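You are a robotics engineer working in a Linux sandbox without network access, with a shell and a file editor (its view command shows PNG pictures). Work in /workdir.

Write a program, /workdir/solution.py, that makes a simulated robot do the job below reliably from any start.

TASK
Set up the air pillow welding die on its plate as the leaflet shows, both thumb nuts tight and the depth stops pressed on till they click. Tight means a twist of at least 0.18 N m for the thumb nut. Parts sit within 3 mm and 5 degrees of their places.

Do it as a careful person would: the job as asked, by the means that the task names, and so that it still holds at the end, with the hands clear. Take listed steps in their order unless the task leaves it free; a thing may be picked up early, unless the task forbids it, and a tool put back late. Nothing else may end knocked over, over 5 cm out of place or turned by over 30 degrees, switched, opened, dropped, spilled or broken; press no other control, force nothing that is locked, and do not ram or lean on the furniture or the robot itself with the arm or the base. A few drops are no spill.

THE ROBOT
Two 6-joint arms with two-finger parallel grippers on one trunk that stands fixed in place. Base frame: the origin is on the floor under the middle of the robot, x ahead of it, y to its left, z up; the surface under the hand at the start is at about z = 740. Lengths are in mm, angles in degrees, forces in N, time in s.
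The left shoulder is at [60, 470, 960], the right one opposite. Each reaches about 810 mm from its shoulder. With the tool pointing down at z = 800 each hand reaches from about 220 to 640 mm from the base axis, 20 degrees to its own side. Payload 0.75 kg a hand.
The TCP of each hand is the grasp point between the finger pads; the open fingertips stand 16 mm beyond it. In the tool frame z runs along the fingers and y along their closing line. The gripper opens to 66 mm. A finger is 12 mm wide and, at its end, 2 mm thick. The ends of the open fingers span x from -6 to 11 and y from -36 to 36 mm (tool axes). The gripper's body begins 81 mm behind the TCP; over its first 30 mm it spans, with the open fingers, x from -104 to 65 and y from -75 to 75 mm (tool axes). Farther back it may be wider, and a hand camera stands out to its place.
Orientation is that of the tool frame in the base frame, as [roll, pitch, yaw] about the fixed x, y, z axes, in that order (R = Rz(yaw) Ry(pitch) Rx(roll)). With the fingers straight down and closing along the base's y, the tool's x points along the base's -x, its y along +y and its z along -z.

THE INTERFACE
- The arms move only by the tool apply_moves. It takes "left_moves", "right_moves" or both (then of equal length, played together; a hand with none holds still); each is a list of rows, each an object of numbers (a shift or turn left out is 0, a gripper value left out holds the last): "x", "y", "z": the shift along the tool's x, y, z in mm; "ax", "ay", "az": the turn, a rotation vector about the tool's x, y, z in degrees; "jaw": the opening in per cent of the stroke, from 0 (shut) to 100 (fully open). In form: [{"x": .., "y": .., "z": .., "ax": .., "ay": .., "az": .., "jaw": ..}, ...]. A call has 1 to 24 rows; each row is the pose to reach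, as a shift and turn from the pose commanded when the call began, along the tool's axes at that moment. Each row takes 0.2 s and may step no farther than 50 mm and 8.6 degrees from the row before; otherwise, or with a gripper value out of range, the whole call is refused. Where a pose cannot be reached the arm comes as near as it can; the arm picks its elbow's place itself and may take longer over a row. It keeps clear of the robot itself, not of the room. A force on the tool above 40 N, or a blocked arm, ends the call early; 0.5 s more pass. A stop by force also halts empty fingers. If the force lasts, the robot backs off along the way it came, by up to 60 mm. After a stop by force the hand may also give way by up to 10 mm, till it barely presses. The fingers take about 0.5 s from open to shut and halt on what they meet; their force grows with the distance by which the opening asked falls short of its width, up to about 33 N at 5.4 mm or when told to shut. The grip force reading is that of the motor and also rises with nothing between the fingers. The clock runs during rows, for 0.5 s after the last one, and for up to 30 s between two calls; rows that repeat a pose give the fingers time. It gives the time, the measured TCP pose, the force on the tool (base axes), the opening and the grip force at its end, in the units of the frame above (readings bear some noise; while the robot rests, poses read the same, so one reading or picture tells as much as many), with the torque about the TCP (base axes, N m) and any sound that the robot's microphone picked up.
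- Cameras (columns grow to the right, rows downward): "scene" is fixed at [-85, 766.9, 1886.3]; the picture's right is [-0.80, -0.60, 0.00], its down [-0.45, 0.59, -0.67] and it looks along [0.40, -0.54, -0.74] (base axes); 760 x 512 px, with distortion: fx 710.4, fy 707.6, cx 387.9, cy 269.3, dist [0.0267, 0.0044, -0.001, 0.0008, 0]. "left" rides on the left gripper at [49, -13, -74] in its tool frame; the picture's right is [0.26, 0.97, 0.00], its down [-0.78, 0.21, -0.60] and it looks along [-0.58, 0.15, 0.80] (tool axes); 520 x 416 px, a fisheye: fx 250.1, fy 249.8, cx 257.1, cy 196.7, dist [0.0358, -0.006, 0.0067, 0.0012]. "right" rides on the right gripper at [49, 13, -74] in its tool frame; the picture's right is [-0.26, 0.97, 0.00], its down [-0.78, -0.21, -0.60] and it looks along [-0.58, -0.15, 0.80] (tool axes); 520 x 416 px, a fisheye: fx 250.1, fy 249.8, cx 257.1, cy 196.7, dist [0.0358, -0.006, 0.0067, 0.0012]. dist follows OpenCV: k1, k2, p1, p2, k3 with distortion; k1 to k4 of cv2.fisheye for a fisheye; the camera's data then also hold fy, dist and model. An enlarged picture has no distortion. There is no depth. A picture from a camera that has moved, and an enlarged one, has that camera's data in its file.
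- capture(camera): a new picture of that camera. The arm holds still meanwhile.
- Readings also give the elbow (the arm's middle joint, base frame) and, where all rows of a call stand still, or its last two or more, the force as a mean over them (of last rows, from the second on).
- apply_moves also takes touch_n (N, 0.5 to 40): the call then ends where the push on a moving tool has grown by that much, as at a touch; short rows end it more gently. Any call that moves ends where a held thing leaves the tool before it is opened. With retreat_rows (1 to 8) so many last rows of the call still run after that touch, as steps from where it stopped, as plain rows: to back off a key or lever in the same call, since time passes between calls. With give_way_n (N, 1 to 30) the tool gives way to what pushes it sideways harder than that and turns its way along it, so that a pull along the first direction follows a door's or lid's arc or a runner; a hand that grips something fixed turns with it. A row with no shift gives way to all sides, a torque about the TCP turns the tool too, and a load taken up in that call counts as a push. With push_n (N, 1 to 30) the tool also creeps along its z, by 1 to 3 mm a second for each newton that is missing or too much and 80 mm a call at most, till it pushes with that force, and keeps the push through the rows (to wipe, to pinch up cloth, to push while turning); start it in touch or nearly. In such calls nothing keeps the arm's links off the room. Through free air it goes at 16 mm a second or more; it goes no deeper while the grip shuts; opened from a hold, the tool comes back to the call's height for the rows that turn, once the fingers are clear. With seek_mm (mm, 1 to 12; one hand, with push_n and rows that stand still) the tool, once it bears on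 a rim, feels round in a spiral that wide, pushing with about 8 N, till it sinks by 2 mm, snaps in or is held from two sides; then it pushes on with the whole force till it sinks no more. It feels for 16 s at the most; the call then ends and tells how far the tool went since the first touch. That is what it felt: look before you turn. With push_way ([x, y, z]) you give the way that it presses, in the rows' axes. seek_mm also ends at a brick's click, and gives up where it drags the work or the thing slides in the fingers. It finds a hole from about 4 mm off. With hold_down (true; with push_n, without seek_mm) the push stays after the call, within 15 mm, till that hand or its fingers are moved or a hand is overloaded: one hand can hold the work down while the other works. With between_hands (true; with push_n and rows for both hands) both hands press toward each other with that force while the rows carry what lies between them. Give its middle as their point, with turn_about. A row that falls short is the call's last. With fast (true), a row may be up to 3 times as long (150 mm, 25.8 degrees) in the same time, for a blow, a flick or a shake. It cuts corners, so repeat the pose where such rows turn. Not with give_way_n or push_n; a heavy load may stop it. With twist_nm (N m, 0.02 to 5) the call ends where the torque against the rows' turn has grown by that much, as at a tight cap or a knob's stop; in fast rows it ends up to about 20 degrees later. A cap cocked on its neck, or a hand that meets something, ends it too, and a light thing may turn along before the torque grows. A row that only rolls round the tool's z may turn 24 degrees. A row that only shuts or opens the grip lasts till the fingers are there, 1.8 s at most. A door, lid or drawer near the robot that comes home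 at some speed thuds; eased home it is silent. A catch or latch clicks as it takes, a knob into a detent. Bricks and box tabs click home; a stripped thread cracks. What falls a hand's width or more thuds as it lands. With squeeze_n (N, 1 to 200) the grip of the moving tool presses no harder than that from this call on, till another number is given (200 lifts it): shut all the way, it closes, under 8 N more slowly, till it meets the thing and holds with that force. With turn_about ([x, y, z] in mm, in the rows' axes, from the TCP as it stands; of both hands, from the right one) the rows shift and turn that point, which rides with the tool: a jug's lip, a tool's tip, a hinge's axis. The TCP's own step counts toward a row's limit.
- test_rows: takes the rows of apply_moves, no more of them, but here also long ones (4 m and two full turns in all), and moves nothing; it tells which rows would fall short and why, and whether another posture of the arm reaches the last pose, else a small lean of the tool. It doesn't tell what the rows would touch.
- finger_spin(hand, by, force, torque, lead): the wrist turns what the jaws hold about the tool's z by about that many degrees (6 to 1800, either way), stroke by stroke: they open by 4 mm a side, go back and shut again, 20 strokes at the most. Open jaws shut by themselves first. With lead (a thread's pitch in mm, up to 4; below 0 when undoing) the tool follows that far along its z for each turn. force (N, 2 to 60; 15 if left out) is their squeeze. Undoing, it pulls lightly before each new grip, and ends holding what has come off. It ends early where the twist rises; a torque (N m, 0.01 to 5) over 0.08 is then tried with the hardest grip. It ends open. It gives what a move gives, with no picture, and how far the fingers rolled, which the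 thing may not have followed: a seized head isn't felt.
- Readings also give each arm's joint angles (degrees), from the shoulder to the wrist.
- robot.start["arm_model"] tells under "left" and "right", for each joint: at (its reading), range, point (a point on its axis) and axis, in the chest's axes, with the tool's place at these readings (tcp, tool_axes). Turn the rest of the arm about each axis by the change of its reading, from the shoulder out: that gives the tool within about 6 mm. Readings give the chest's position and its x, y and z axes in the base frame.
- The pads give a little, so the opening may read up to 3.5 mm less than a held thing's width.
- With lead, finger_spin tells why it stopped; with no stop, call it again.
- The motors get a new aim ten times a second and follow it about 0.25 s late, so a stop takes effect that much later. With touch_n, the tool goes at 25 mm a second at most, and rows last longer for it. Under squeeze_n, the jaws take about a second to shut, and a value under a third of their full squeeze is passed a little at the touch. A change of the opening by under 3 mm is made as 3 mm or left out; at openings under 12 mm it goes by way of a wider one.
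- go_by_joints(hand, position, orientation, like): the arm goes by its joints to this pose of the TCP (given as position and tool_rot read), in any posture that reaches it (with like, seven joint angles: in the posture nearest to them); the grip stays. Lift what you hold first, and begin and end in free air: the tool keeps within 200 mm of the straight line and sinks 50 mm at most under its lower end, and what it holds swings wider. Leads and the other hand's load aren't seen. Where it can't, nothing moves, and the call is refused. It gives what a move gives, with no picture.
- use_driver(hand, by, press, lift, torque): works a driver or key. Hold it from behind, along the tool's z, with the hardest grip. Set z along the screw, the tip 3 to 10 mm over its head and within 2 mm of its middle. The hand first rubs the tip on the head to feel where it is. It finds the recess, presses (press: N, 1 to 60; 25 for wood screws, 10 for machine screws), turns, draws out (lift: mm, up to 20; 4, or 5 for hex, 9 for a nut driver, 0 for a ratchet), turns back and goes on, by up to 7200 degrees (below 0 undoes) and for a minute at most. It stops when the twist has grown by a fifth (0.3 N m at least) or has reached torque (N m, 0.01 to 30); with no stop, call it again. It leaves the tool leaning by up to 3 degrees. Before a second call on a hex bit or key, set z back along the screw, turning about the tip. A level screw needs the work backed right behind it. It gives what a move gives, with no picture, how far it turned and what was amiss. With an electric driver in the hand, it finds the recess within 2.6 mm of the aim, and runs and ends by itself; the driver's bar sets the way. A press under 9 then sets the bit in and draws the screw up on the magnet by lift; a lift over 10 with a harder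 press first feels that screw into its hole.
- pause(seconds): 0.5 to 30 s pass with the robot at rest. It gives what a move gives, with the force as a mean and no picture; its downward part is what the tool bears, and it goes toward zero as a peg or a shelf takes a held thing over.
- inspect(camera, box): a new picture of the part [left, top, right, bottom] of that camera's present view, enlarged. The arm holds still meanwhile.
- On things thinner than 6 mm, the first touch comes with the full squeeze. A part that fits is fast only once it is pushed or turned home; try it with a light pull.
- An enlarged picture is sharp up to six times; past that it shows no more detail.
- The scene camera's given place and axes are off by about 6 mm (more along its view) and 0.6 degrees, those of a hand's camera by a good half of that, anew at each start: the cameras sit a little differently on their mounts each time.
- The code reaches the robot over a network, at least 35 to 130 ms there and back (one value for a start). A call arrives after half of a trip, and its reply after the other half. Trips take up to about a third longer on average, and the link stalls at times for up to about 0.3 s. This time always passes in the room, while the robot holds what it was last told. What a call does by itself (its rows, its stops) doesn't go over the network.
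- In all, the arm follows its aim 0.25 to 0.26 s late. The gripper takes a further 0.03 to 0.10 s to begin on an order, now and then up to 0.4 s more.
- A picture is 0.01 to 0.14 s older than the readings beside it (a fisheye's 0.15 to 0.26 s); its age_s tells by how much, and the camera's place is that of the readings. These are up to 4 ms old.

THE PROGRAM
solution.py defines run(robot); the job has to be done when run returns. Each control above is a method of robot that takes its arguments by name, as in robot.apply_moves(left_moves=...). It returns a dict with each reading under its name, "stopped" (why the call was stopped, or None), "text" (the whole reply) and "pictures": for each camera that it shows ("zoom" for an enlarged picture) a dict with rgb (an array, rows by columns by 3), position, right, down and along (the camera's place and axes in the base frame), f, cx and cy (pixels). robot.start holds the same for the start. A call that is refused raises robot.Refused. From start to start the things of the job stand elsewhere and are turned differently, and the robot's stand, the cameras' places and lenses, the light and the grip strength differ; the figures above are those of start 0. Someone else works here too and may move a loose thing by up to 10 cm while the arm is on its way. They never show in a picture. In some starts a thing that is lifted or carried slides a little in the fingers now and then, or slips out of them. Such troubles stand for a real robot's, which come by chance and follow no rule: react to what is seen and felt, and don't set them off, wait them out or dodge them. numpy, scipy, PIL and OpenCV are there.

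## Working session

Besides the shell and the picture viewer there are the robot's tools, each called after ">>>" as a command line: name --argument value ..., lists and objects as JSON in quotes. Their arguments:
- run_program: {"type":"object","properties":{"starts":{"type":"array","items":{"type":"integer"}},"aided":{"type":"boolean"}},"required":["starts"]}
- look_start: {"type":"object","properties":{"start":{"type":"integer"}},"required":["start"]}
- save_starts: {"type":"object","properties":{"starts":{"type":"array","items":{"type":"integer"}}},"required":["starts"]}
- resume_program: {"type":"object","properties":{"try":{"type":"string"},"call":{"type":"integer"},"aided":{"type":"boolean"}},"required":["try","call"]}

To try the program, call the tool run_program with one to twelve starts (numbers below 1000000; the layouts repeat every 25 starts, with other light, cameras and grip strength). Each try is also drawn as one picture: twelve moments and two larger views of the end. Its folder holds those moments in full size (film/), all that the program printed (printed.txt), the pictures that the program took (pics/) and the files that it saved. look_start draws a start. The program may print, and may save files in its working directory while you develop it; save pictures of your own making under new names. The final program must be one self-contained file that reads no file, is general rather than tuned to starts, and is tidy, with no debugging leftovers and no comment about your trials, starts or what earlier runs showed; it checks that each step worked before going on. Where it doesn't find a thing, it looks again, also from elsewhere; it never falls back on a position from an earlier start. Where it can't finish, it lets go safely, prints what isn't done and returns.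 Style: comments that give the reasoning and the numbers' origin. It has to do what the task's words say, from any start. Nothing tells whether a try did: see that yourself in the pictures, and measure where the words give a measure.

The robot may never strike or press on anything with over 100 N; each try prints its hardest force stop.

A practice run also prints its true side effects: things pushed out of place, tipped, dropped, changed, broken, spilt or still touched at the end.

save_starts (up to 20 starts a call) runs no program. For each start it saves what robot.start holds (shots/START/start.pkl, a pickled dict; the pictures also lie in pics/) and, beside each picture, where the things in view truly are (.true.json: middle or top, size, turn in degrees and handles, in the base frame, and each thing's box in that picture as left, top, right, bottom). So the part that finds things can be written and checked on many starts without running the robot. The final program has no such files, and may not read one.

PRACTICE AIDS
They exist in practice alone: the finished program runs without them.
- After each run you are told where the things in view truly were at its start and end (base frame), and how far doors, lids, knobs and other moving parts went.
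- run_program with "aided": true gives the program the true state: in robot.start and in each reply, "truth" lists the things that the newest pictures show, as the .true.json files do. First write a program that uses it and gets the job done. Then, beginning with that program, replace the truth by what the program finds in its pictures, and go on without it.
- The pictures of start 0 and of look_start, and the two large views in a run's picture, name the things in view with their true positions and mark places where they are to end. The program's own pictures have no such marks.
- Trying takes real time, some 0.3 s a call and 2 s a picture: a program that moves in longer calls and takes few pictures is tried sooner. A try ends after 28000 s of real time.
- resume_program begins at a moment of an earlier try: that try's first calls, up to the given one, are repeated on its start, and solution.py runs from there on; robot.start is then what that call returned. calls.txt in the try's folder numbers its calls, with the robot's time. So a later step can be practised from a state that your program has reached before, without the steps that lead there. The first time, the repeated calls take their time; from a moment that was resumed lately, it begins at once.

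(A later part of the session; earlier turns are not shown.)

```bash
cd /workdir; cat src/core.py src/job1.py
```

```text
# ---------------------------------------------------------------- calibration
class Calibration:
    """Kalman filter over each arm's errors and the plate's place, fed by what the hand cameras see.

    Per arm: six joint offsets, the camera's shift and turn on its mount, and a shift of the shoulder.
    The table top at z = 740 fixes the height and the level of the frame.
    """
    ARM = [1.0, 1.2, 1.2, 2, 2, 2] + [3.5] * 3 + [0.35] * 3 + [4] * 3
    AT = {'left': 0, 'right': 15}

    def __init__(self, start):
        self.x = np.zeros(33)
        self.P = np.diag(np.square(self.ARM * 2 + [20, 20, 5]))
        self.mount = {h: inv(read_pose(start, h)) @ View(start['pictures'][h], mat=np.ones(3)).given for h in SIDE}

    def errors(self, hand, x=None):
        return (self.x if x is None else x)[self.AT[hand]:][:15]

    def tip(self, hand, q, x=None):
        e = self.errors(hand, x)
        return pose(p=e[12:]) @ fk(hand, q + e[:6]) @ TIP

    def camera_in_tip(self, hand, x=None):
        return inv(TIP) @ self.mount[hand] @ untwist(self.errors(hand, x)[6:12])

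    def camera(self, hand, q, x=None):
        return self.tip(hand, q, x) @ self.camera_in_tip(hand, x)

    def joints(self, hand, T):
        """Joint readings at which the tip truly is at T."""
        e = self.errors(hand)
        return ik(hand, pose(p=-e[12:]) @ T @ inv(TIP)) - e[:6]

    def plate(self, x=None):
        x = self.x if x is None else x
        return pose(rz(x[32]), (x[30], x[31], TABLE))

    def loosen_plate(self, mm, degrees):
        self.P[30:, 30:] += np.diag(np.square([mm, mm, degrees]))

    def slope(self, model, x):
        back = inv(model(x))
        return np.stack([twist(back @ model(x + 0.01 * e)) / 0.01 for e in np.eye(len(x))], 1)

    def doubt(self, model, noise):
        """Covariance of the pose that `model` predicts, with the `noise` that no parameter explains."""
        J = self.slope(model, self.x)
        return J @ self.P @ J.T + np.diag(np.square(noise))

    def learn(self, model, noise, seen, cov):
        """Takes in a pose that was fitted with doubt(model, noise) as its prior."""
        x = self.x
        for _ in range(2):
            J = self.slope(model, x)
            S = J @ self.P @ J.T + np.diag(np.square(noise))
            K = self.P @ J.T @ np.linalg.inv(S)
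            x = self.x + K @ (twist(inv(model(x)) @ seen) + J @ (x - self.x))
        w, V = np.linalg.eigh(S - cov)
        self.x, self.P = x, self.P - K @ (V * np.maximum(w, 0)) @ V.T @ K.T


# ---------------------------------------------------------------- arms
class Trouble(Exception):
    """A step did not work out."""


class Arm:
    """One arm, moved by the true pose of the middle of its fingertips."""
    GIVE = np.array([0.72, 0.24, 0.22, 0.7, 0.7, 2.0])  # degrees by which each joint yields to 1 N m

    def __init__(self, rig, hand):
        self.rig, self.hand, self.cal = rig, hand, rig.cal
        self.aim = self.goal = self.q
        self.mat = self.lens = self.load = None
        self.force = np.zeros(3)

    def joints_at(self, T):
        """The pose reading resolves the joints more finely than their own readings do."""
        coarse, fine = read_q(self.rig.reading, self.hand), ik(self.hand, T)
        return fine if np.abs(fine - coarse).max() < 2 else coarse

    @property
    def q(self):
        return self.joints_at(read_pose(self.rig.reading, self.hand))

    @property
    def tip(self):
        return self.cal.tip(self.hand, self.q)

    @property
    def width(self):
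        return self.rig.reading[self.hand + '_width']

    def sag(self, q):
        """Degrees by which the joints yield to the weight of arm and load, and to the work that the tip pushes on."""
        at = lambda q: (fk(self.hand, q) @ TIP)[:3, 3] / 1000
        levers = np.array([at(q + 0.01 * e) - at(q) for e in np.eye(6)]) / np.radians(0.01)
        upper = UPPER @ [np.cos(np.radians(q[1])), np.sin(np.radians(q[1]))]
        fore = FORE * np.cos(np.radians(q[1] + q[2] - 90))
        # The hand weighs like 0.25 kg at the tip, and the links add their own share.
        weight = 9.81 * (0.25 + (self.load.mass if self.load else 0))
        links = [0, 0.0031 * upper + 0.0016 * fore - 0.18, 0.0015 * fore - 0.08, 0, 0, 0]
        return links - self.GIVE * (levers @ (self.force + [0, 0, weight]))

    def play(self, q):
        """Degrees by which friction lets each joint rest to either side of that; the shoulder's grows with its load."""
        return np.array([0.24, 0.33 + 0.35 * abs(self.sag(q)[1]), 0.32, 0.08, 0.08, 0.22])

    def joints_for(self, T):
        q = self.cal.joints(self.hand, T)
        if np.isnan(q).any():
            raise Trouble('a pose is out of reach')
        return q

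    def send(self, aim):
        T = fk(self.hand, aim)
        try:
            reply = self.rig.call('go_by_joints', hand=self.hand, position=T[:3, 3].tolist(),
                                  orientation=Rot.from_matrix(T[:3, :3]).as_euler('xyz', degrees=True).tolist(),
                                  like=np.insert(aim, 2, 0).tolist())
        except Trouble:  # a wide turn of the wrist is refused
            return self.rows(self.between(self.aim, aim, 45))
        return self.sent(aim, reply)

    def between(self, a, b, pace):
        """Joint angles from a to b, in rows of at most `pace` mm and 8 degrees."""
        poses = [fk(self.hand, q) for q in np.linspace(a, b, 9)]
        steps = np.array([twist(inv(P) @ Q) for P, Q in zip(poses, poses[1:])]).reshape(-1, 2, 3)
        count = 8 * (np.linalg.norm(steps, axis=2) / [pace, 8]).max()
        return list(np.linspace(a, b, int(count) + 2)[1:])

    def sent(self, aim, reply):
        self.aim = aim
        if reply['stopped']:
            self.aim = self.goal = self.q
        return self.checked(reply)

    def checked(self, reply):
        if self.load and self.width < 2.5:  # the thinnest part, a rule's blade, reads 5.6 mm
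            kind, self.load = self.load.kind, None
            raise Trouble(f'a {kind} has slipped out of the fingers')
        return reply

    def rows(self, aims, jaw=None, **options):
        """Plays joint angles as rows, in calls short enough to turn the tool by less than half a turn."""
        while True:
            back, rows = inv(fk(self.hand, self.aim)), []
            for aim in aims[:22]:
                rows.append(dict(zip(('x', 'y', 'z', 'ax', 'ay', 'az'), twist(back @ fk(self.hand, aim)).round(3).tolist())))
                if jaw is not None:
                    rows[-1]['jaw'] = jaw
            reply = self.sent(aim, self.rig.call('apply_moves', **{self.hand + '_moves': rows}, **options))
            aims = aims[22:]
            if reply['stopped'] or not len(aims):
                return reply

    def go(self, T):
        """Goes to T, aiming beyond it by what sag and friction will take away."""
        self.goal = goal = self.joints_for(T)
        self.force = np.zeros(3)
        return self.send(goal - self.sag(goal) + (self.play(goal) + [0, 0, 0.18, 0, 0, 0.08]) * np.clip((goal - self.q) / 0.3, -1, 1))

    def step(self, T, gain=0.8):
        """A short move to T: each joint's aim takes up its slack, then adds the way and most of the last miss."""
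        q, goal = self.q, self.joints_for(T)
        d = goal - self.goal + gain * (self.goal - q)
        way = np.sign(d) * (np.abs(d) > 0.03)
        self.goal = goal
        self.send(self.aim + way * np.maximum(0.87 * self.play(q) + way * (q - self.aim - self.sag(q)), 0) + d)
        return self.rest()

    def glide(self, stops, pace=4):
        """Moves through stops, each a pose and a force to push with there.

        Every joint takes up its slack in a row of its own before it has to move, or the tip would swerve.
        """
        aims, here = [self.aim], self.q - self.sag(self.q)
        for T, self.force in stops:
            self.goal = self.joints_for(T)
            there = self.goal - self.sag(self.goal)
            slack = self.play(self.goal) * np.clip((there - here) / 0.1, -1, 1)
            aims += self.between(aims[-1], here + slack, 45) + self.between(here + slack, there + slack, pace)
            here = there
        return self.rows(aims[1:] + aims[-1:])

    def miss(self, T, points=np.zeros((1, 3))):
        """How far the worst of some points of the tip frame is from its place: sideways, and too high."""
        d = move(self.tip, points) - move(T, points)
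        return np.linalg.norm(d[:, :2], axis=1).max(), d[:, 2].mean()

    def settle(self, T, sideways, height, points=np.zeros((1, 3)), tries=12):
        for _ in range(tries):
            off, high = self.miss(T, points)
            if off < sideways and abs(high) < height:
                return True
            self.step(T)
            sideways *= 1.04
        return False

    def jaws(self, opening, **options):
        return self.rows([self.aim], jaw=float(np.clip(opening / 0.66, 0, 100)), **options)

    def roll(self, spin, **options):
        """Turns the wrist alone to the angle `spin`, in rows of under 24 degrees."""
        self.goal = np.r_[self.goal[:5], spin]
        count = int(abs(spin - self.aim[5]) / 23.5) + 1
        return self.rows(np.linspace(self.aim, np.r_[self.aim[:5], spin], count + 1)[1:], **options)

    def rest(self):
        return self.checked(self.rig.call('pause', seconds=0.5))  # the joints are still coming to rest when a move returns

    def look(self, at=None, size=0):
        """The whole picture, or an enlarged one of `size` mm around the point `at`, with the camera's true pose."""
        if at is None:
            time.sleep(0.3)  # a fisheye's picture is up to 0.26 s old
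            picture = self.rig.call('capture', camera=self.hand)['pictures'][self.hand]
            mat = table_colour(picture['rgb'])
            self.mat, self.lens = self.mat if mat is None else mat, picture
        else:
            whole = View(self.lens, self.cal.camera(self.hand, self.q), self.mat)
            half = np.clip(size * whole.f[0] / np.linalg.norm(at - whole.pose[:3, 3]) / 2, 44, 200)
            u, v = np.clip(whole.project(at), half, np.array(whole.rgb.shape[1::-1]) - half)
            box = [int(u - half), int(v - half), int(u + half), int(v + half)]
            picture = self.rig.call('inspect', camera=self.hand, box=box)['pictures']['zoom']
        view = View(picture, mat=self.mat)
        view.hand, view.width = self.hand, self.width
        view.q = self.joints_at(view.given @ inv(self.cal.mount[self.hand]))
        return self.rig.place(view)


def fingers(tip, width):
    return [(FINGERS[s], tip @ pose(p=(0, s * width / 2, 0))) for s in (-1, 1)]


class Rig:
    def __init__(self, robot):
        self.robot, self.reading, self.clicked = robot, robot.start, False
        self.cal = Calibration(robot.start)
        self.arms = {h: Arm(self, h) for h in SIDE}

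    def call(self, name, **options):
        try:
            reply = getattr(self.robot, name)(**options)
        except self.robot.Refused as refusal:
            raise Trouble(f'the robot refused a move: {refusal}') from None
        if 'left_position' in reply:
            self.reading = reply
        self.clicked |= any(sound in str(reply.get('heard')) for sound in ('snap', 'click'))
        return reply

    def place(self, view):
        """Gives a view the pose that the calibration now holds for it."""
        view.tip = self.cal.tip(view.hand, view.q)
        view.pose = view.tip @ self.cal.camera_in_tip(view.hand)
        view.fingers = fingers(view.tip, view.width)
        return view

    def see_fingers(self, view):
        """The fingertips in the picture tell how the camera sits on its mount."""
        model, noise = (lambda x: inv(self.cal.camera_in_tip(view.hand, x))), [0.3, 0.2, 0.3, 0.15, 0.15, 0.15]
        self.place(view)
        group = [(pieces[:1], T) for pieces, T in fingers(np.eye(4), view.width)]
        view.fingers = [(pieces[1:], T) for pieces, T in view.fingers]
        fit = fit_pose([view], group, view.tip, self.cal.doubt(model, noise), spans=(24, 12, 6, 3, 2))
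        if fit.share > 0.5:
            self.cal.learn(model, noise, inv(view.pose) @ fit.T, fit.cov)
        return fit

    def see_plate(self, views, group, others=()):
        """Fits the plate, with what is on it, to pictures from one pose and learns from that."""
        first = views[0]
        model = lambda x: inv(self.cal.camera(first.hand, first.q, x)) @ self.cal.plate(x)
        noise = [0.5, 0.5, 0.6, 0.1, 0.1, 0.1]
        for view in views:
            self.place(view)
        doubt = self.cal.doubt(model, noise)
        spans = (25, 16, 10, 6, 3, 2) if np.trace(doubt[:3, :3]) > 25 else (8, 4, 2, 2)
        fit = fit_pose(views, group, self.cal.plate(), doubt, others, spans)
        if fit.share > 0.5 and fit.count > 40:
            seen = inv(first.pose) @ fit.T
            self.cal.learn(model, noise, seen, fit.cov)
            for view in views:
                self.place(view)
            fit.T = first.pose @ seen
        return fit


# ---------------------------------------------------------------- finding things
CELL = 2.0


def clear_of(view, bodies=()):
    """The pixels in which neither the fingers nor any of the bodies show."""
    mask = np.ones(view.rgb.shape[:2], np.uint8)
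    for pieces, T in view.fingers + list(bodies):
        for p in pieces:
            a, b = p.points[p.edges[:, 0]], p.points[p.edges[:, 1]]
            points = move(T, np.vstack([a + (b - a) * k for k in np.linspace(0, 1, 6)]))
            uv = view.project(points[(points - view.pose[:3, 3]) @ view.pose[:3, 2] > 0])
            if len(uv):
                cv2.fillConvexPoly(mask, cv2.convexHull(uv.astype(np.int32)), 0)
    return cv2.erode(mask, np.ones((7, 7)))


def votes(views, P, ignored=()):
    """For each material, in how many views each of the points P shows it, apart from the bodies to be ignored."""
    total = {}
    for view in views:
        uv = view.project(P).astype(np.float32)
        sample = lambda image: cv2.remap(image.astype(np.float32), uv[..., 0], uv[..., 1], cv2.INTER_LINEAR)
        weight = view.inside(uv) * sample(clear_of(view, ignored)) * (np.linalg.norm(P - view.pose[:3, 3], axis=-1) < 480)
        like = likeness(view.rgb * view.gain)
        like['green'] *= view.rgb[..., 1] * view.gain[1] > 0.45  # the robot's black parts mirror the mat dimly
        for name, image in like.items():
            total[name] = total.get(name, 0) + weight * sample(image)
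    return total


def best_views(views, point, count=3):
    """The views that show a point nearest and clear of the fingers."""
    def worth(view):
        uv = view.project(point + np.array([[0, 0, 0], [12, 0, 0], [-12, 0, 0], [0, 12, 0], [0, -12, 0], [0, 0, 20]]))
        uv = uv[view.inside(uv, 8)].astype(int)
        return clear_of(view)[uv[:, 1], uv[:, 0]].sum() / np.linalg.norm(point - view.pose[:3, 3])
    return sorted(views, key=worth, reverse=True)[:count]


def resting(kind, down):
    """A part's pose when it lies on its own direction `down`, with the middle of its footprint at the origin."""
    axis = np.cross(down, [0, 0, -1]) + [1e-9, 0, 0]
    R = rotm(np.degrees(np.arctan2(np.hypot(*down[:2]), -down[2])) * unit(axis))
    P = CLOUDS[kind] @ R.T
    return pose(R, -np.r_[(P.min(0) + P.max(0))[:2] / 2, P[:, 2].min()])


# The faces of each part's hull that it can come to lie on when it topples.
TOPPLED = {kind: [resting(kind, down) for down in faces] for kind, faces in {
    'corner': [(-1, 0, 0), (0, -1, 0), (26, 0, 5), (0, 26, 5), (-26, -26, 23), (0, 0, 1)],
    'long': [(0, 26, 5)], 'short': [(0, 26, 5)], 'bar': [(0, 1, 0)],
    'ring': [(1, 0, 0)], 'button': [(1, 0, 0)], 'nut': [(1, 0, 0), (0, 0, 1)], 'stop': [(1, 0, 0), (0, 0, 1)]}.items()}


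def upright(T):
    return T[2, 2] > 0.8


def at_rest(kind, T):
    """Whether a part lies on the mat and leans on nothing: then its middle is as low as in one of its rests."""
    z = move(T, CLOUDS[kind])[:, 2] - TABLE
    return abs(z.min()) < 4 and any(abs(z.mean() - z.min() - move(rest, CLOUDS[kind])[:, 2].mean()) < 2
                                    for rest in [np.eye(4)] + TOPPLED[kind])


def spun(kind, T, angle):
    """A part's pose after a turn about the vertical through its middle."""
    middle = move(T, CLOUDS[kind].mean(0))
    return pose(rz(angle), middle) @ pose(p=-middle) @ T


class Part:
    """A loose part, with how well it matched the pictures."""
    def __init__(self, kind, T, share=1.0, count=0):
        self.kind, self.T, self.share, self.count = kind, T, share, count


class Blob:
    """Neighbouring cells over a floor that show one colour from all sides."""
    def __init__(self, colour, cells, floor):
        (x, y), (a, b), angle = cv2.minAreaRect(cells.astype(np.float32))
        self.colour, self.middle, self.size = colour, np.array([x, y, floor]), len(cells)
        self.length, self.angle = max(a, b), angle + 90 * (b > a)

    def may_be(self, kind):
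        return COLOUR[kind] == self.colour and self.length < 1.3 * np.ptp(CLOUDS[kind], axis=0).max() + 25

    def rests(self, kind, rests):
        """Guesses at a part that lies on the blob's floor in one of its rests."""
        for rest in rests:
            length = np.ptp(move(rest, CLOUDS[kind])[:, :2], axis=0).max()
            span = LIKE_AFTER.get(kind, 1) if abs(rest[2, 2]) > 0.8 else 360
            for turn in range(0, span * (self.length > 0.6 * length - 6), 45 if length < 60 else 180):
                T = pose(rz(self.angle + turn), self.middle)
                yield kind, rest, T, looseness(T)

    def tumbles(self, kind, views, others, relief):
        """Guesses at a part that lies anyhow: poses in which it fills the space that shows its colour in all views.

        They climb there by random steps, each from a random start.
        """
        centre = CLOUDS[kind].mean(0)
        points = CHANCE.choice(CLOUDS[kind], 100) - centre
        radius = np.linalg.norm(points, axis=1).max()
        corner, side = np.r_[self.middle[:2] - 1.5 * radius - 20, TABLE - 2], int(1.5 * radius + 20)
        P = corner + CELL * np.moveaxis(np.indices((side, side, 45)), 0, -1)
        flat = P.reshape(side, -1, 3)
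        seen = votes(views, flat, [body for body in others if body[0][0].colour == self.colour != 'pale'])
        worth = (2 * seen[self.colour] - sum(seen.values())).reshape(P.shape[:3])
        worth[P[..., 2] < relief.top[2][relief.cells(P.reshape(-1, 3))].reshape(worth.shape) - 4] = -len(views)

        def rate(R, p):
            voxels = np.rint((points @ R.transpose(0, 2, 1) + p[:, None] - corner) / CELL).astype(int)
            return worth[tuple(np.clip(voxels, 0, np.array(worth.shape) - 1).T)].mean(0)

        if radius > 40:  # a long part runs along the blob
            R = Rot.from_euler('ZYX', CHANCE.uniform(-1, 1, (300, 3)) * [8, 25, 180] + [self.angle, 0, 0], degrees=True)
        else:
            R = Rot.random(300, CHANCE)
        R, p = R.as_matrix(), self.middle + [0, 0, 10] + CHANCE.normal(0, 5, (300, 3))
        rating = rate(R, p)
        for step in np.geomspace(7, 0.7, 150):
            turn = CHANCE.normal(0, step, (300, 3)) / [min(radius, 20), radius, radius]
            R1, p1 = R @ Rot.from_rotvec(turn).as_matrix(), p + CHANCE.normal(0, step / 2, (300, 3))
            better = rate(R1, p1) > rating
            R[better], p[better] = R1[better], p1[better]
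            rating[better] = rate(R[better], p[better])
        chosen, axes = [], slice(0 if kind == 'corner' else 2, 3)
        for i in np.argsort(-rating)[:np.count_nonzero(rating > 0.3)]:
            if len(chosen) < 10 and all(np.abs(R[i][:, axes] - R[j][:, axes]).max() > 0.35 for j in chosen):
                chosen.append(i)
                yield kind, pose(p=-centre), pose(R[i], p[i]), [5, 5, 5, 12, 12, 12]


def identify(views, guesses, others):
    """Of the guesses, the part that explains most of the outline seen, and explains it best."""
    best = Part(None, None, 0.0)
    for kind, rest, T, sigma in guesses:
        fit = fit_pose(views, [(SHAPES[kind], rest)], T, sigma, others, (10, 5, 3, 2))
        if fit.count > 15 and fit.count * fit.share ** 2 > best.count * best.share ** 2:
            best = Part(kind, fit.T @ rest, fit.share, fit.count)
    return best


def looseness(T):
    """How far a part may be from a pose guessed for it: the mat holds it level, the plate's pins and pockets don't."""
    return [8, 8, 0.7, 0.3, 0.3, 12] if T[2, 3] < TABLE + 5 else [8, 8, 3, 5, 5, 12]
```

```bash
cd /workdir; cat src/job2.py
```

```text
# ---------------------------------------------------------------- planning
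class Relief:
    """The height of all that stands on the table, also widened by some safety margins."""
    CORNER, SIZE = np.array([100.0, -700.0]), (450, 700)

    def __init__(self, bodies, clutter=None):
        top = np.full(self.SIZE, TABLE, np.float32) if clutter is None else clutter.copy()
        for kind, T in bodies:
            P = move(T, CLOUDS[kind])
            np.maximum.at(top, self.cells(P), P[:, 2].astype(np.float32))
        self.top = {r: cv2.dilate(top, cv2.getStructuringElement(cv2.MORPH_ELLIPSE, (r + 1, r + 1))) for r in (2, 6, 12, 24)}

    @classmethod
    def cells(cls, P):
        return tuple(np.clip(np.rint((P[..., :2] - cls.CORNER) / CELL).astype(int), 0, np.array(cls.SIZE) - 1).T)

    @classmethod
    def grid(cls):
        return np.stack(np.meshgrid(*map(np.arange, cls.SIZE), indexing='ij'), -1) * CELL + cls.CORNER

    def gap(self, P, margin):
        return (P[:, 2] - self.top[margin][self.cells(P)]).min()


def hand_points(width):
    shift = {s: np.array([0, s * width / 2, 0]) for s in (-1, 1)}
    return (np.vstack([FINGER_CLOUD[s] + shift[s] for s in shift]),
            np.vstack([ROOT_CLOUD[s] + shift[s] for s in shift] + [BODY_CLOUD]))


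class Hold:
    """A way to hold a part: the tip's pose in the part's frame, the width there, what it costs extra, and by how
    much wider the fingers come. A rough hold is only good for bringing the part to a free spot of the mat."""
    def __init__(self, T, width, extra=0.0, spare=14, rough=False):
        self.T, self.width, self.extra, self.spare, self.rough = T, width, extra, spare, rough
        self.tilt = round(np.degrees(np.arctan2(T[0, 2], -T[2, 2])))  # dev


def holds(height, width, tilts, azimuth=0):
    return [Hold(pose(tool(azimuth, tilt), (0, 0, height + abs(tilt) / 15)), width) for tilt in tilts]


def holds_for_lying(kind):
    """Across a round part at any slant, and, only to bring it nearer, over its two ends."""
    radius, _, length = CLOUDS[kind].max(0)
    slants = (50, 70, 90, 110, 130, 140, -40, -50, -70, -90, -110, -130)
    return ([Hold(pose(tool(0, slant), (0, 0, length / 2 + 1)) @ pose(p=(0, 0, 2.5)), 2 * radius) for slant in slants]
            + [Hold(inv(TOPPLED[kind][0]) @ hold.T, length, 1) for hold in holds(radius - 3.5, 0, (0, 24, -24, 44, 50), 90)])


# Where the fingertips find room on each edge of a part's base: the way that they point, and their x and y.
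FLANGES = {'corner': [(180, 10, 8), (-90, 8, 10), (0, -10, -7), (90, -7, -10), (225, 9, 9)],
           'long': [(90, 0, -1.5)], 'short': [(90, 0, -1.5)], 'bar': [(90, 0, -4)]}


def flange_holds(kind):
    """By the two faces of the base, on the edge that is uppermost when the part has toppled."""
    thickness = 10 if kind == 'bar' else 8
    return [Hold(pose(rz(way - 90) @ rx(90), (x, y, thickness / 2)) @ hold.T, thickness, spare=10, rough=True)
            for way, x, y in FLANGES[kind] for turn in (0, 180) for hold in holds(0, 0, (0, 20, -20, 40, 50), turn)]


def rough_holds(kind, T):
    """Holds from above on a part that lies anyhow: across where it is narrowest, near its middle and far down if may be."""
    P = move(T, CLOUDS[kind])
    widths = np.array([np.ptp(P @ rz(a)[:, 1]) for a in range(0, 180, 5)])
    narrow = 5 * np.flatnonzero((widths < 50) & (widths < np.minimum(np.roll(widths, 1), np.roll(widths, -1)) + 0.15))
    for azimuth in narrow[::len(narrow) // 19 + 1]:
        frame = pose(rz(azimuth), P.mean(0))
        Q, back = move(inv(frame), P), inv(T) @ frame
        for share in (0, 0.15, -0.15, 0.3, -0.3):
            x = share * np.ptp(Q[:, 0])
            slab = Q[abs(Q[:, 0] - x) < 5]
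            for i, z in enumerate(np.arange(slab[:, 2].min() + 3, slab[:, 2].max() - 3.5, 4.5)):
                y = slab[slab[:, 2] > z, 1]
                for turn, tilt, spare in product((0, 180), (0, 20, -20, 40, 50, 53), (14, 7)):
                    # A little chance keeps a hold that has failed from being tried over and over.
                    extra = 0.7 * i + abs(share) * 6 + abs(x) * MASS[kind] / 5 + abs(tilt) / 25 + 14 / spare + CHANCE.random()
                    tip = pose(tool(turn, tilt), (x, (y.min() + y.max()) / 2, z + abs(tilt) / 15))
                    yield Hold(back @ tip, np.ptp(y), extra, spare, True)


MASS = {'corner': 0.13, 'long': 0.5, 'short': 0.23, 'ring': 0.07, 'button': 0.04, 'bar': 0.08, 'nut': 0.01, 'stop': 0.01}  # kg
HOVER = 55  # a part this high clears the others, which are 34 mm high at most, by 21 mm
TILTS = (0, 8, -8, 16, -16, 24, -24, 32, -32, 38, 44, 50, 53)  # beyond these the hand's body would meet the table
# The fingertips reach well down a part, so that it may slide a little and still be held.
HOLDS = {
    'corner': [Hold(pose(tool(a, t), (1.4, 1.4, 19)), 6, abs(t) / 16) for a in (135, -45) for t in TILTS[:7]],
    'long': holds(14, 6, TILTS), 'short': holds(14, 6, TILTS), 'bar': holds(3, 20, TILTS), 'nut': holds(3, 25, TILTS),
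    'ring': holds(7, 30, TILTS), 'button': holds(7, 18, TILTS) + holds(12, 18, TILTS[-2:]),
    'stop': holds(7, 18, TILTS) + holds(11, 18, TILTS[-2:]),
}
LYING_HOLDS = {kind: flange_holds(kind) if kind in FLANGES else holds_for_lying(kind) for kind in HOLDS}


def like_turns(kind, T):
    """The turns after which a part at T looks as before. Lying, the two tubes are also the same end for end."""
    if kind in LIKE_AFTER or abs(T[2, 2]) > 0.8:
        return np.array([pose(rz(a)) for a in range(0, 360, LIKE_AFTER.get(kind, 10))])
    ends = [np.eye(4)] + [pose(rx(180), (0, 0, 26))] * (kind in ('ring', 'button'))
    return np.array([end @ pose(rz(a)) for end in ends for a in (0, 180)])


class Step:
    """A part's pose over its seat: tipped by `angle` towards `way`, about the point `pivot` mm along that way,
    which is shifted along it and raised. The hand pushes along the way and downward with so many newtons."""
    def __init__(self, way, pivot, angle, shift, height, along=0.0, down=0.0):
        way = unit(np.r_[way[:2], 0.0])
        self.T = pose(rotm(angle * np.cross([0, 0, 1], way)), (pivot + shift) * way + [0, 0, height]) @ pose(p=-pivot * way)
        self.angle, self.force = angle, along * way - [0, 0, down]


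PIN_TOP = {'ring': 10, 'button': 12, 'stop': 12, 'bar': 21, 'nut': 11}  # over the seat


def way_in(kind, hand, seat):
    """The stages by which a part goes onto its seat. Each is a list of steps, the first of which is in free air.

    Pockets and holes are square-edged and only 0.6 to 1 mm wider than what goes in, which is less than the
    arms can hit. So a part comes in tipped and some 2.5 mm off, dips its low edge in, is pushed up against the
    wall or pin and then set level. It is tipped towards the shoulder, since that saves reach.
    """
    inward = move(inv(seat), SHOULDER[hand])
    across = np.array([0, np.sign(inward[1])])
    stage = lambda way, pivot, *steps: [Step(way, pivot, *step) for step in steps]
    level = (4, 0.5, 1.5, 3, 4), (0, 0.3, 0, 1.5, 5)
    if kind == 'corner':
        return [stage((1, 1), 24, (10, -3.2, 12), (10, -3.2, 3.5, 0, 1.5), (10, 0.5, 3, 4, 1.5), *level)]
    if kind in ('long', 'short'):  # lengthwise first, to get between the corners' walls
        half = CLOUDS[kind][:, 0].max()
        pitch = np.degrees(5.5 / half)
        return [stage((1, 0), half, (pitch, -3.5, 38), (pitch, -3.5, 29.5), (pitch, 1, 29.5, 2), (0, 1, 27, 1, 2), (0, 0, 19)),
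                stage(across, 8, (12, -2.5, 12), (12, -2.5, 5, 0, 1.5), (12, 0.5, 4.5, 4, 1.5), *level)]
    top = PIN_TOP[kind]
    on = (15, 2.3, top + 3), (15, 2.3, top - 0.5, 0, 1.5), (15, 0, top - 2, -2.5, 1.5), (5, 0, top - 3, -1.5, 2.5)
    if kind == 'bar':  # between the long rules, onto the stud, then from one side of the stud to the other over the two pins
        return [stage(across, 0, (15, 2.3, 31), *on, (0, 0, 14, -0.5, 1), (0, 0.5, 10, 2), (0, 0.5, 8, 2, 2), (0, -0.5, 7, -3, 2), (0, 0, 0, 0, 4))]
    return [stage(inward, 0, *on, (0, 0, top - 4, -0.5, 3), *[(0, 0, 0, 0, 3)] * (kind in ('ring', 'button')))]


class Place:
    """Where a part belongs in the plate's frame, and how the part lies there once it is in."""
    def __init__(self, kind, x, y, z, yaw=0):
        self.kind, self.T, self.seat = kind, pose(rz(yaw), (x, y, z)), None
        self.done = False


def leaflet():
    """The places in the leaflet's order."""
    return ([Place('corner', 66 * i, 121 * j, 10, yaw) for i, j, yaw in ((1, 1, 0), (-1, 1, 90), (-1, -1, 180), (1, -1, -90))]
            + [Place('long', 75 * s, 0, 10, -90 * s) for s in (1, -1)]
            + [Place('short', 0, 130 * s, 10, 90 - 90 * s) for s in (1, -1)]
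            + [Place('ring', -26, 99, 18)]
            + [Place('button', x, 0, 18) for x in (0, 42, -42)]
            + [Place('bar', 0, y, 18) for y in (55, -55)]
            + [Place('nut', 0, y, 28) for y in (55, -55)]
            + [Place('stop', 50 * s, 156 * s, 18) for s in (1, -1)])


def strain(q):
    """How awkward postures are: a straight elbow or wrist, or a joint near its end."""
    _, shoulder, elbow, roll, pitch, spin = np.moveaxis(q, -1, 0)
    over = lambda x: np.maximum(x, 0)
    fine = (shoulder < 69.2) & (elbow > 32) & (elbow < 170) & (pitch > 7) & (pitch < 120) & (abs(roll) < 165) & (abs(spin) < 165)
    return np.where(fine, over(shoulder - 65) + over(50 - elbow) / 12 + over(25 - pitch) / 8 + over(abs(spin) - 145) / 10
                    + abs(roll) / 60, np.inf)


class Way:
    """A cost, and the pose of a part at which a grip has it; with a skew, the jaws first turn it by so much to that pose."""
    def __init__(self, cost=np.inf, T=None, skew=0):
        self.cost, self.T, self.skew = cost, T, skew


def cheapest(options):
    return min(options, key=lambda option: option.cost, default=Way())


def opening(hold, skew):
    """The opening to come with; it is wider for a part that lies askew between the fingers."""
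    return min(hold.width + hold.spare + 0.8 * abs(skew), 66)


class Planner:
    """Rates grips, each a hand and a hold, on a part among the other things."""
    def __init__(self, cal, relief, kind):
        self.cal, self.relief, self.kind = cal, relief, kind

    def effort(self, hand, hold, poses):
        """What a hold costs, obstacles aside, in each like turn of a part at each of a stack of poses."""
        tips = poses[:, None] @ (like_turns(self.kind, poses[0]) @ hold.T)
        return strain(self.cal.joints(hand, tips)) + np.where(tips[..., 2, 2] < -0.55, 6 * (1 - tips[..., 2, 2] ** 2), np.inf) + hold.extra

    def crowding(self, hand, tip, width):
        """What it costs to be close to other things, or to be at the end of reach just above."""
        tips, body = (move(tip, P) for P in hand_points(width))
        if self.relief.gap(tips, 2) < 0.5 or self.relief.gap(body, 6) < 6:
            return np.inf
        return (1.0 * (self.relief.gap(tips, 6) < 0.5) + 0.3 * (self.relief.gap(tips, 12) < 0.5)
                + 1.0 * (self.relief.gap(body, 12) < 14) + 0.1 * strain(self.cal.joints(hand, lifted(tip, HOVER))))

    def rate(self, hand, hold, poses, width):
        """The best like turn for a hold in which a part goes through some poses; the way has the first of them."""
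        best, efforts = Way(), self.effort(hand, hold, np.array(poses)).mean(0)
        for effort, turn in sorted(zip(efforts, like_turns(self.kind, poses[0])), key=lambda pair: pair[0]):
            if effort >= best.cost:
                break
            cost = effort + max(self.crowding(hand, T @ turn @ hold.T, width) for T in poses)
            best = cheapest([best, Way(cost, poses[0] @ turn)])
        return best

    def ways(self, grips, rate):
        return {grip: way for grip in grips for way in [rate(*grip)] if way.cost < np.inf}

    def at(self, grips, T, skew=0):
        return self.ways(grips, lambda hand, hold: self.rate(hand, hold, [T], opening(hold, skew)))

    def takes(self, grips, T):
        """Ways to take a part. One that is hard to get at is taken askew, as the jaws turn it when they shut."""
        best = {}
        for skew in (0, 15, -15, 30, -30):
            turned = spun(self.kind, T, skew)
            if skew == 0 or cheapest(best.values()).cost > 7 and self.relief.gap(move(turned, CLOUDS[self.kind]), 2) > -2:
                for grip, way in self.at(grips, turned, skew).items():
                    best[grip] = cheapest([best.get(grip, Way()), Way(way.cost + abs(skew) / 8, way.T, skew)])
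        return best

    def rough_takes(self, T):
        """Some of the best ways to take a part anyhow."""
        holds, ways = list(rough_holds(self.kind, T)), {}
        tips = T @ np.array([hold.T for hold in holds]).reshape(-1, 4, 4)
        efforts = [(effort + hold.extra, hand, hold) for hand in SIDE
                   for effort, hold in zip(strain(self.cal.joints(hand, tips)), holds) if effort < np.inf]
        for effort, hand, hold in sorted(efforts, key=lambda entry: entry[0]):
            cost = effort + self.crowding(hand, T @ hold.T, opening(hold, 0)) if len(ways) < 20 else np.inf
            if cost < np.inf:
                ways[hand, hold] = Way(cost, T)
        return ways

    def seats(self, grips, T):
        """Ways to put a part on a seat, which it enters tipped."""
        tipped = {hand: T @ max(way_in(self.kind, hand, T)[-1][::-1], key=lambda step: step.angle).T for hand in SIDE}
        return self.ways(grips, lambda hand, hold: self.rate(hand, hold, [T, tipped[hand]], hold.width + 7))

    def anywhere(self, grips, spots, near):
        """Ways to set a part down on whichever spot is best, not far from a point."""
        def rate(hand, hold):
            far = np.linalg.norm(spots[:, :3, 3] - near, axis=1) / 300
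            order = np.argsort(far + self.effort(hand, hold, spots).min(1))[:8]
            return cheapest(Way(way.cost + far[i], way.T) for i in order for way in [self.rate(hand, hold, [spots[i]], opening(hold, 0))])
        return self.ways(grips if len(spots) else [], rate)

    def least(self, ways, spots):
        """For each spot, a lower bound of the cost of a carry between there and one of the ways."""
        return np.min([way.cost + self.effort(*grip, spots).min(1) for grip, way in ways.items()], axis=0)


class Carry:
    """A grip with its ways at the start and at the end."""
    def __init__(self, grip, take, put):
        (self.hand, self.hold), self.take, self.end, self.cost = grip, take, put.T, take.cost + put.cost


def best_carry(takes, puts):
    return cheapest(Carry(grip, takes[grip], puts[grip]) for grip in takes if grip in puts)
```

```bash
cd /workdir; cat src/job3.py
```

```text
# ---------------------------------------------------------------- the bench
def alone(kind):
    return [(SHAPES[kind], np.eye(4))]


def stand(hand, x, y, z, azimuth=0, tilt=0):
    """A pose given for the left hand, mirrored for the right one."""
    return pose(tool(azimuth * SIDE[hand], tilt), (x, y * SIDE[hand], z))


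def raised(hand, T, height):
    """A tip pose that is higher, and as much nearer to the shoulder as the arm's length calls for."""
    T, inward = lifted(T, height), unit(np.r_[(SHOULDER[hand] - T[:3, 3])[:2], 0])
    while reach(hand, T @ inv(TIP)) > 590:
        T = pose(p=5 * inward) @ T
    return T


NOTHING, NO_FORCE = np.zeros((0, 3)), np.zeros(3)
PARK = (280, 480, 960)
# Stands from which a hand's camera sees the middle of the table, its near edge, and that hand's side of it.
FAR_LOOKS = [(350, 150, 950), (440, 250, 950), (500, 130, 860, -45), (480, 140, 880, -130), (520, 40, 880, -60, 25)]
NEAR_LOOKS = [(380, 130, 860, -60), (330, 100, 860, -150), (280, 60, 880)]
SIDE_LOOKS = [(560, 270, 950), (680, 330, 900, -20, 30), (600, 430, 930, 0, 15), (470, 440, 950), (330, 430, 950),
              (300, 280, 950, 20)]
# The colours that rule out a part of a colour. Brass mirrors light, so pale does not rule it out.
RIVALS = {'brass': ('green', 'blue', 'red'), 'blue': ('green', 'red'), 'red': ('green', 'blue'),
          'pale': ('green', 'blue', 'red', 'brass')}


class Bench:
    """What stands where, and how the arms get about without touching it."""
    def __init__(self, robot):
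        self.rig = Rig(robot)
        self.cal, self.arms = self.rig.cal, self.rig.arms
        self.loose, self.places = [], leaflet()
        self.clutter = self.free = self.home = None

    def bodies(self, skip=None, plate=True):
        return ([(p.kind, p.T) for p in self.loose if p is not skip]
                + [(p.kind, self.cal.plate() @ p.seat) for p in self.places if p.seat is not None and p is not skip]
                + [('plate', self.cal.plate())] * plate)

    def shapes(self, point, skip=None, plate=True):
        """The bodies that may hide something around a point."""
        return [(SHAPES[kind], T) for kind, T in self.bodies(skip, plate) if np.linalg.norm(T[:3, 3] - point) < 300]

    def relief(self, skip=None):
        return Relief(self.bodies(skip), self.clutter)

    def missing(self):
        """The kinds of which fewer are known than the leaflet still calls for."""
        return [kind for kind in HOLDS if sum(p.kind == kind for p in self.loose)
                < sum(p.kind == kind and p.seat is None for p in self.places)]

    def park(self, but=None):
        for hand, arm in self.arms.items():
            if arm is not but and np.linalg.norm(arm.tip[:3, 3] - stand(hand, *PARK)[:3, 3]) > 30:
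                self.follow(arm, stand(hand, *PARK))

    def travel(self, arm, T):
        self.park(but=arm)
        self.follow(arm, T)

    def follow(self, arm, T):
        """Goes to T by the joints, over higher waypoints where the straight way would come too low."""
        relief, here = self.relief(), arm.tip
        points = np.vstack([*hand_points(arm.width), arm.load.points() if arm.load else NOTHING])[::3]

        def clear(a, b):
            qa, qb = arm.joints_for(a), arm.joints_for(b)
            between = np.linspace(qa, qb, int(np.abs(qb - qa).max() / 1.5) + 3)[1:-1]
            return min(relief.gap(move(self.cal.tip(arm.hand, q), points), 12) for q in between) > 12

        for up, down in ((0, 0), (0, 25), (25, 0), (25, 25), (50, 50), (90, 90), (140, 140)):
            stops = [here] + [raised(arm.hand, here, up)] * (up > 0) + [raised(arm.hand, T, down)] * (down > 0) + [T]
            if clear(stops[up > 0], stops[-1 - (down > 0)]):
                break
        for stop in stops[1:]:
            if (arm.glide([(stop, NO_FORCE)], 25) if arm.load else arm.go(stop))['stopped']:
                raise Trouble('an arm was stopped on its way')

    def hover_over(self, point, sides, height):
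        """Brings an open hand over a point, from so many sides in turn; yields its arm each time."""
        relief, points, options = self.relief(), np.vstack(hand_points(66)), []
        for hand in SIDE:
            for azimuth in range(0, 360, 20):
                for tilt in (0, 15, 30, 45):
                    T = pose(tool(azimuth, tilt), point) @ pose(p=(0, 0, -height / np.cos(np.radians(tilt))))
                    cost = strain(self.cal.joints(hand, T)) + tilt / 30
                    if cost < np.inf and relief.gap(move(T, points), 12) > 10:
                        options.append((cost, azimuth, self.arms[hand], T))
        for _ in range(sides):
            if options:
                _, azimuth, arm, T = min(options, key=lambda option: option[0])
                options = [option for option in options if abs(wrap(option[1] - azimuth)) > 70]
                self.travel(arm, T)
                arm.jaws(66)
                yield arm

    def see_plate(self, views, held=()):
        fit = self.rig.see_plate(views, alone('plate'), self.shapes(self.cal.plate()[:3, 3], plate=False) + list(held))
        note('plate', share=fit.share, count=fit.count, x=self.cal.x.copy())  # dev
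        return fit.share > 0.5 and fit.count > 40

    def find_plate(self, view):
        """Searches a picture for a pale rectangle of the plate's size with mat around it."""
        P = np.dstack([Relief.grid()[::3, ::3], np.full((150, 234), TABLE + 16)])
        seen, scores = votes([view], P), []
        offsets = np.stack(np.meshgrid(*[np.arange(-38, 39) * 3 * CELL] * 2, indexing='ij'), -1)
        for yaw in self.cal.x[32] + np.arange(-90, 90, 4):
            out = (np.abs(offsets @ rz(yaw)[:2, :2]) - [100, 172]).max(-1)
            score = sum(cv2.filter2D(image, -1, mask / mask.sum(), borderType=cv2.BORDER_CONSTANT) for image, mask in (
                (seen['pale'] + seen['brass'] - seen['green'], (out < 0) & (out > -40)),
                (seen['green'] - seen['pale'], (out > 0) & (out < 25))))
            scores.append((score.max(), *P[np.unravel_index(score.argmax(), score.shape)][:2], yaw))
        before = self.cal.x.copy(), self.cal.P.copy()
        self.cal.x[30:] = max(scores)[1:]
        self.cal.P[30:], self.cal.P[:, 30:] = 0, 0
        self.cal.loosen_plate(20, 5)
        if self.see_plate([view]):
            return True
        self.cal.x, self.cal.P = before
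        return False

    def orient_plate(self, views):
        """Only the dark boss tells the plate's ends apart."""
        seen = votes(views, move(self.cal.plate(), np.array([[[-26, 99, 24], [26, -99, 24]]])))
        boss = (seen['dark'] - seen['pale'])[0]
        self.cal.x[32] = wrap(self.cal.x[32] + 180 * (boss[0] < boss[1]))

    def calibrate_cameras(self):
        for hand, arm in self.arms.items():
            arm.go(stand(hand, *PARK))
        for arm in self.arms.values():
            arm.jaws(66)
            self.rig.see_fingers(arm.look())
            arm.jaws(20)
            self.rig.see_fingers(arm.look(arm.tip[:3, 3], 60))
            arm.jaws(66)

    def survey(self):
        """Looks at the plate, which also calibrates the arms, and then over all the table."""
        first, views, found = self.home is None, [], False
        near = not first and self.cal.plate()[0, 3] < 450
        self.park()
        self.cal.loosen_plate(3, 1)
        for hand, arm in self.arms.items():
            arm.jaws(66)
            for look in NEAR_LOOKS * (not first) + FAR_LOOKS + SIDE_LOOKS:
                arm.go(stand(hand, *look))
                views.append(arm.look())
                if look in (NEAR_LOOKS if near else FAR_LOOKS) or not found:
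                    found |= self.see_plate(views[-1:]) or not found and self.find_plate(views[-1])
            arm.go(stand(hand, *PARK))
        if not found:
            raise Trouble('the plate is not to be seen')
        views = [self.rig.place(view) for view in views]
        if first:
            self.orient_plate(views)
            self.home = self.cal.plate()
            self.find_standing(views)
        else:
            self.loose = [part for part in self.loose if self.measure(part, best_views(views, part.T[:3, 3]))]
        self.map_clutter(views)
        if self.missing():
            self.find_missing(views)
            self.map_clutter(views)

    def measure(self, part, views):
        """Fits a known part anew; False if it is not there."""
        frame = pose(p=np.r_[part.T[:2, 3], move(part.T, CLOUDS[part.kind])[:, 2].min()])
        rest = inv(frame) @ part.T
        fit = fit_pose(views, [(SHAPES[part.kind], rest)], frame, looseness(frame), self.shapes(frame[:3, 3], part), (16, 8, 4, 2))
        note('spot', kind=part.kind, T0=part.T, T=fit.T @ rest, share=fit.share, count=fit.count)  # dev
        if fit.share < 0.5 or fit.count < 16:
            return False
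        part.T = fit.T @ rest
        return True

    def floor(self):
        """Points all over the mat and the plate, and which of them are on the plate's rim with the label."""
        P = np.dstack([Relief.grid(), np.full(Relief.SIZE, TABLE)])
        x, y, _ = np.moveaxis(move(inv(self.cal.plate()), P), -1, 0)
        on_plate = (abs(x) < 104) & (abs(y) < 176)
        P[on_plate, 2] += 18
        return P, on_plate & (x < -78) & (abs(y) < 95)

    def blobs(self, views, colour, height=4):
        """Patches at a height over the floor that show a colour from all sides and belong to no known part."""
        P, label = self.floor()
        known = self.bodies(plate=False)
        seen = votes(views, P + [0, 0, height], [(SHAPES[kind], T) for kind, T in known if COLOUR[kind] == colour])
        against = sum(seen[rival] for rival in RIVALS[colour]) + seen['pale'] * (P[..., 2] > TABLE)
        within = (P[..., 0] > 200) & (abs(P[..., 1]) < 660) & (np.min([np.linalg.norm(P - s, axis=-1) for s in SHOULDER.values()], axis=0) < 840)
        mask = (seen[colour] > 1.2) & (against < 0.25 * seen[colour]) & within & (Relief(known).top[6] < P[..., 2] + height - 3)
        mask &= ~(label & (colour == 'brass') & (height < 10))  # the yellow label looks like brass
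        mask = cv2.morphologyEx(mask.astype(np.uint8), cv2.MORPH_CLOSE, np.ones((3, 3)))
        number, patches = cv2.connectedComponents(cv2.morphologyEx(mask, cv2.MORPH_OPEN, np.ones((3, 3))))
        cells = sorted((P[patches == i] for i in range(1, number)), key=len, reverse=True)
        return [Blob(colour, c[:, :2], np.median(c[:, 2])) for c in cells if 15 < len(c) < 2500]

    def find_standing(self, views):
        """Finds the parts that stand on the mat, as they all do at first."""
        for blob in [blob for colour in RIVALS for blob in self.blobs(views, colour)]:
            guesses = [guess for kind in HOLDS if blob.may_be(kind) for guess in blob.rests(kind, [np.eye(4)])]
            part = identify(best_views(views, blob.middle), guesses, self.shapes(blob.middle))
            note('blob', colour=blob.colour, at=blob.middle, n=blob.size, found=(part.kind, part.share, part.count))  # dev
            self.loose += [part] * (part.share > 0.55)

    def find_missing(self, views):
        """Looks closely at whatever may be a missing part: on the floor first, then higher, where it lies on other things."""
        for colour, height in product(RIVALS, (4, 16, 28)):
            wanted = lambda: [kind for kind in self.missing() if COLOUR[kind] == colour]
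            for blob in self.blobs(views, colour, height)[:6] if wanted() else []:
                kinds, others = [kind for kind in wanted() if blob.may_be(kind)], self.shapes(blob.middle)
                if not kinds:
                    continue
                close = [arm.look() for arm in self.hover_over(blob.middle, 3, 70 + height)]
                close += best_views(views, blob.middle, 4 - len(close))
                part = identify(close, [guess for kind in kinds for guess in blob.rests(kind, [np.eye(4)] + TOPPLED[kind])], others)
                rested = (part.kind, part.share, part.count)  # dev
                if part.share < 0.85:
                    other = identify(close, [guess for kind in kinds for guess in blob.tumbles(kind, close, others, Relief(self.bodies()))], others)
                    part = other if other.count * other.share ** 2 > 1.25 * part.count * part.share ** 2 else part
                note('close', colour=colour, height=height, at=blob.middle, n=blob.size, rested=rested, found=(part.kind, part.share, part.count), T=part.T, blob=dict(vars(blob)), views=[v.q for v in close], state=freeze(self))  # dev
                self.loose += [part] * (part.share > 0.45)

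    def map_clutter(self, views):
        """Maps the bare mat and the things that are no parts: a spot is taken if no view shows mat there."""
        P = self.floor()[0] + [0, 0, 4]
        seen = votes(views, P)
        self.free = (seen['green'] > 0.5) | (Relief(self.bodies()).top[24] > TABLE + 1)
        other = (sum(seen.values()) > 0.8) & ~self.free & (P[..., 0] > 320) & (np.abs(P[..., 1]) < 560)
        inward = cv2.distanceTransform(cv2.morphologyEx(other.astype(np.uint8), cv2.MORPH_OPEN, np.ones((3, 3))), cv2.DIST_L2, 3)
        # An unknown thing is taken to be as high as a part at its edge, and to rise inward as the leaflet does.
        self.clutter = (TABLE + np.minimum(34 * (inward > 0) + 2.5 * CELL * inward, 300)).astype(np.float32)
        self.clutter[(P[..., 0] < 135) & (abs(P[..., 1]) < 250)] = TABLE + 400  # the robot's own trunk
```

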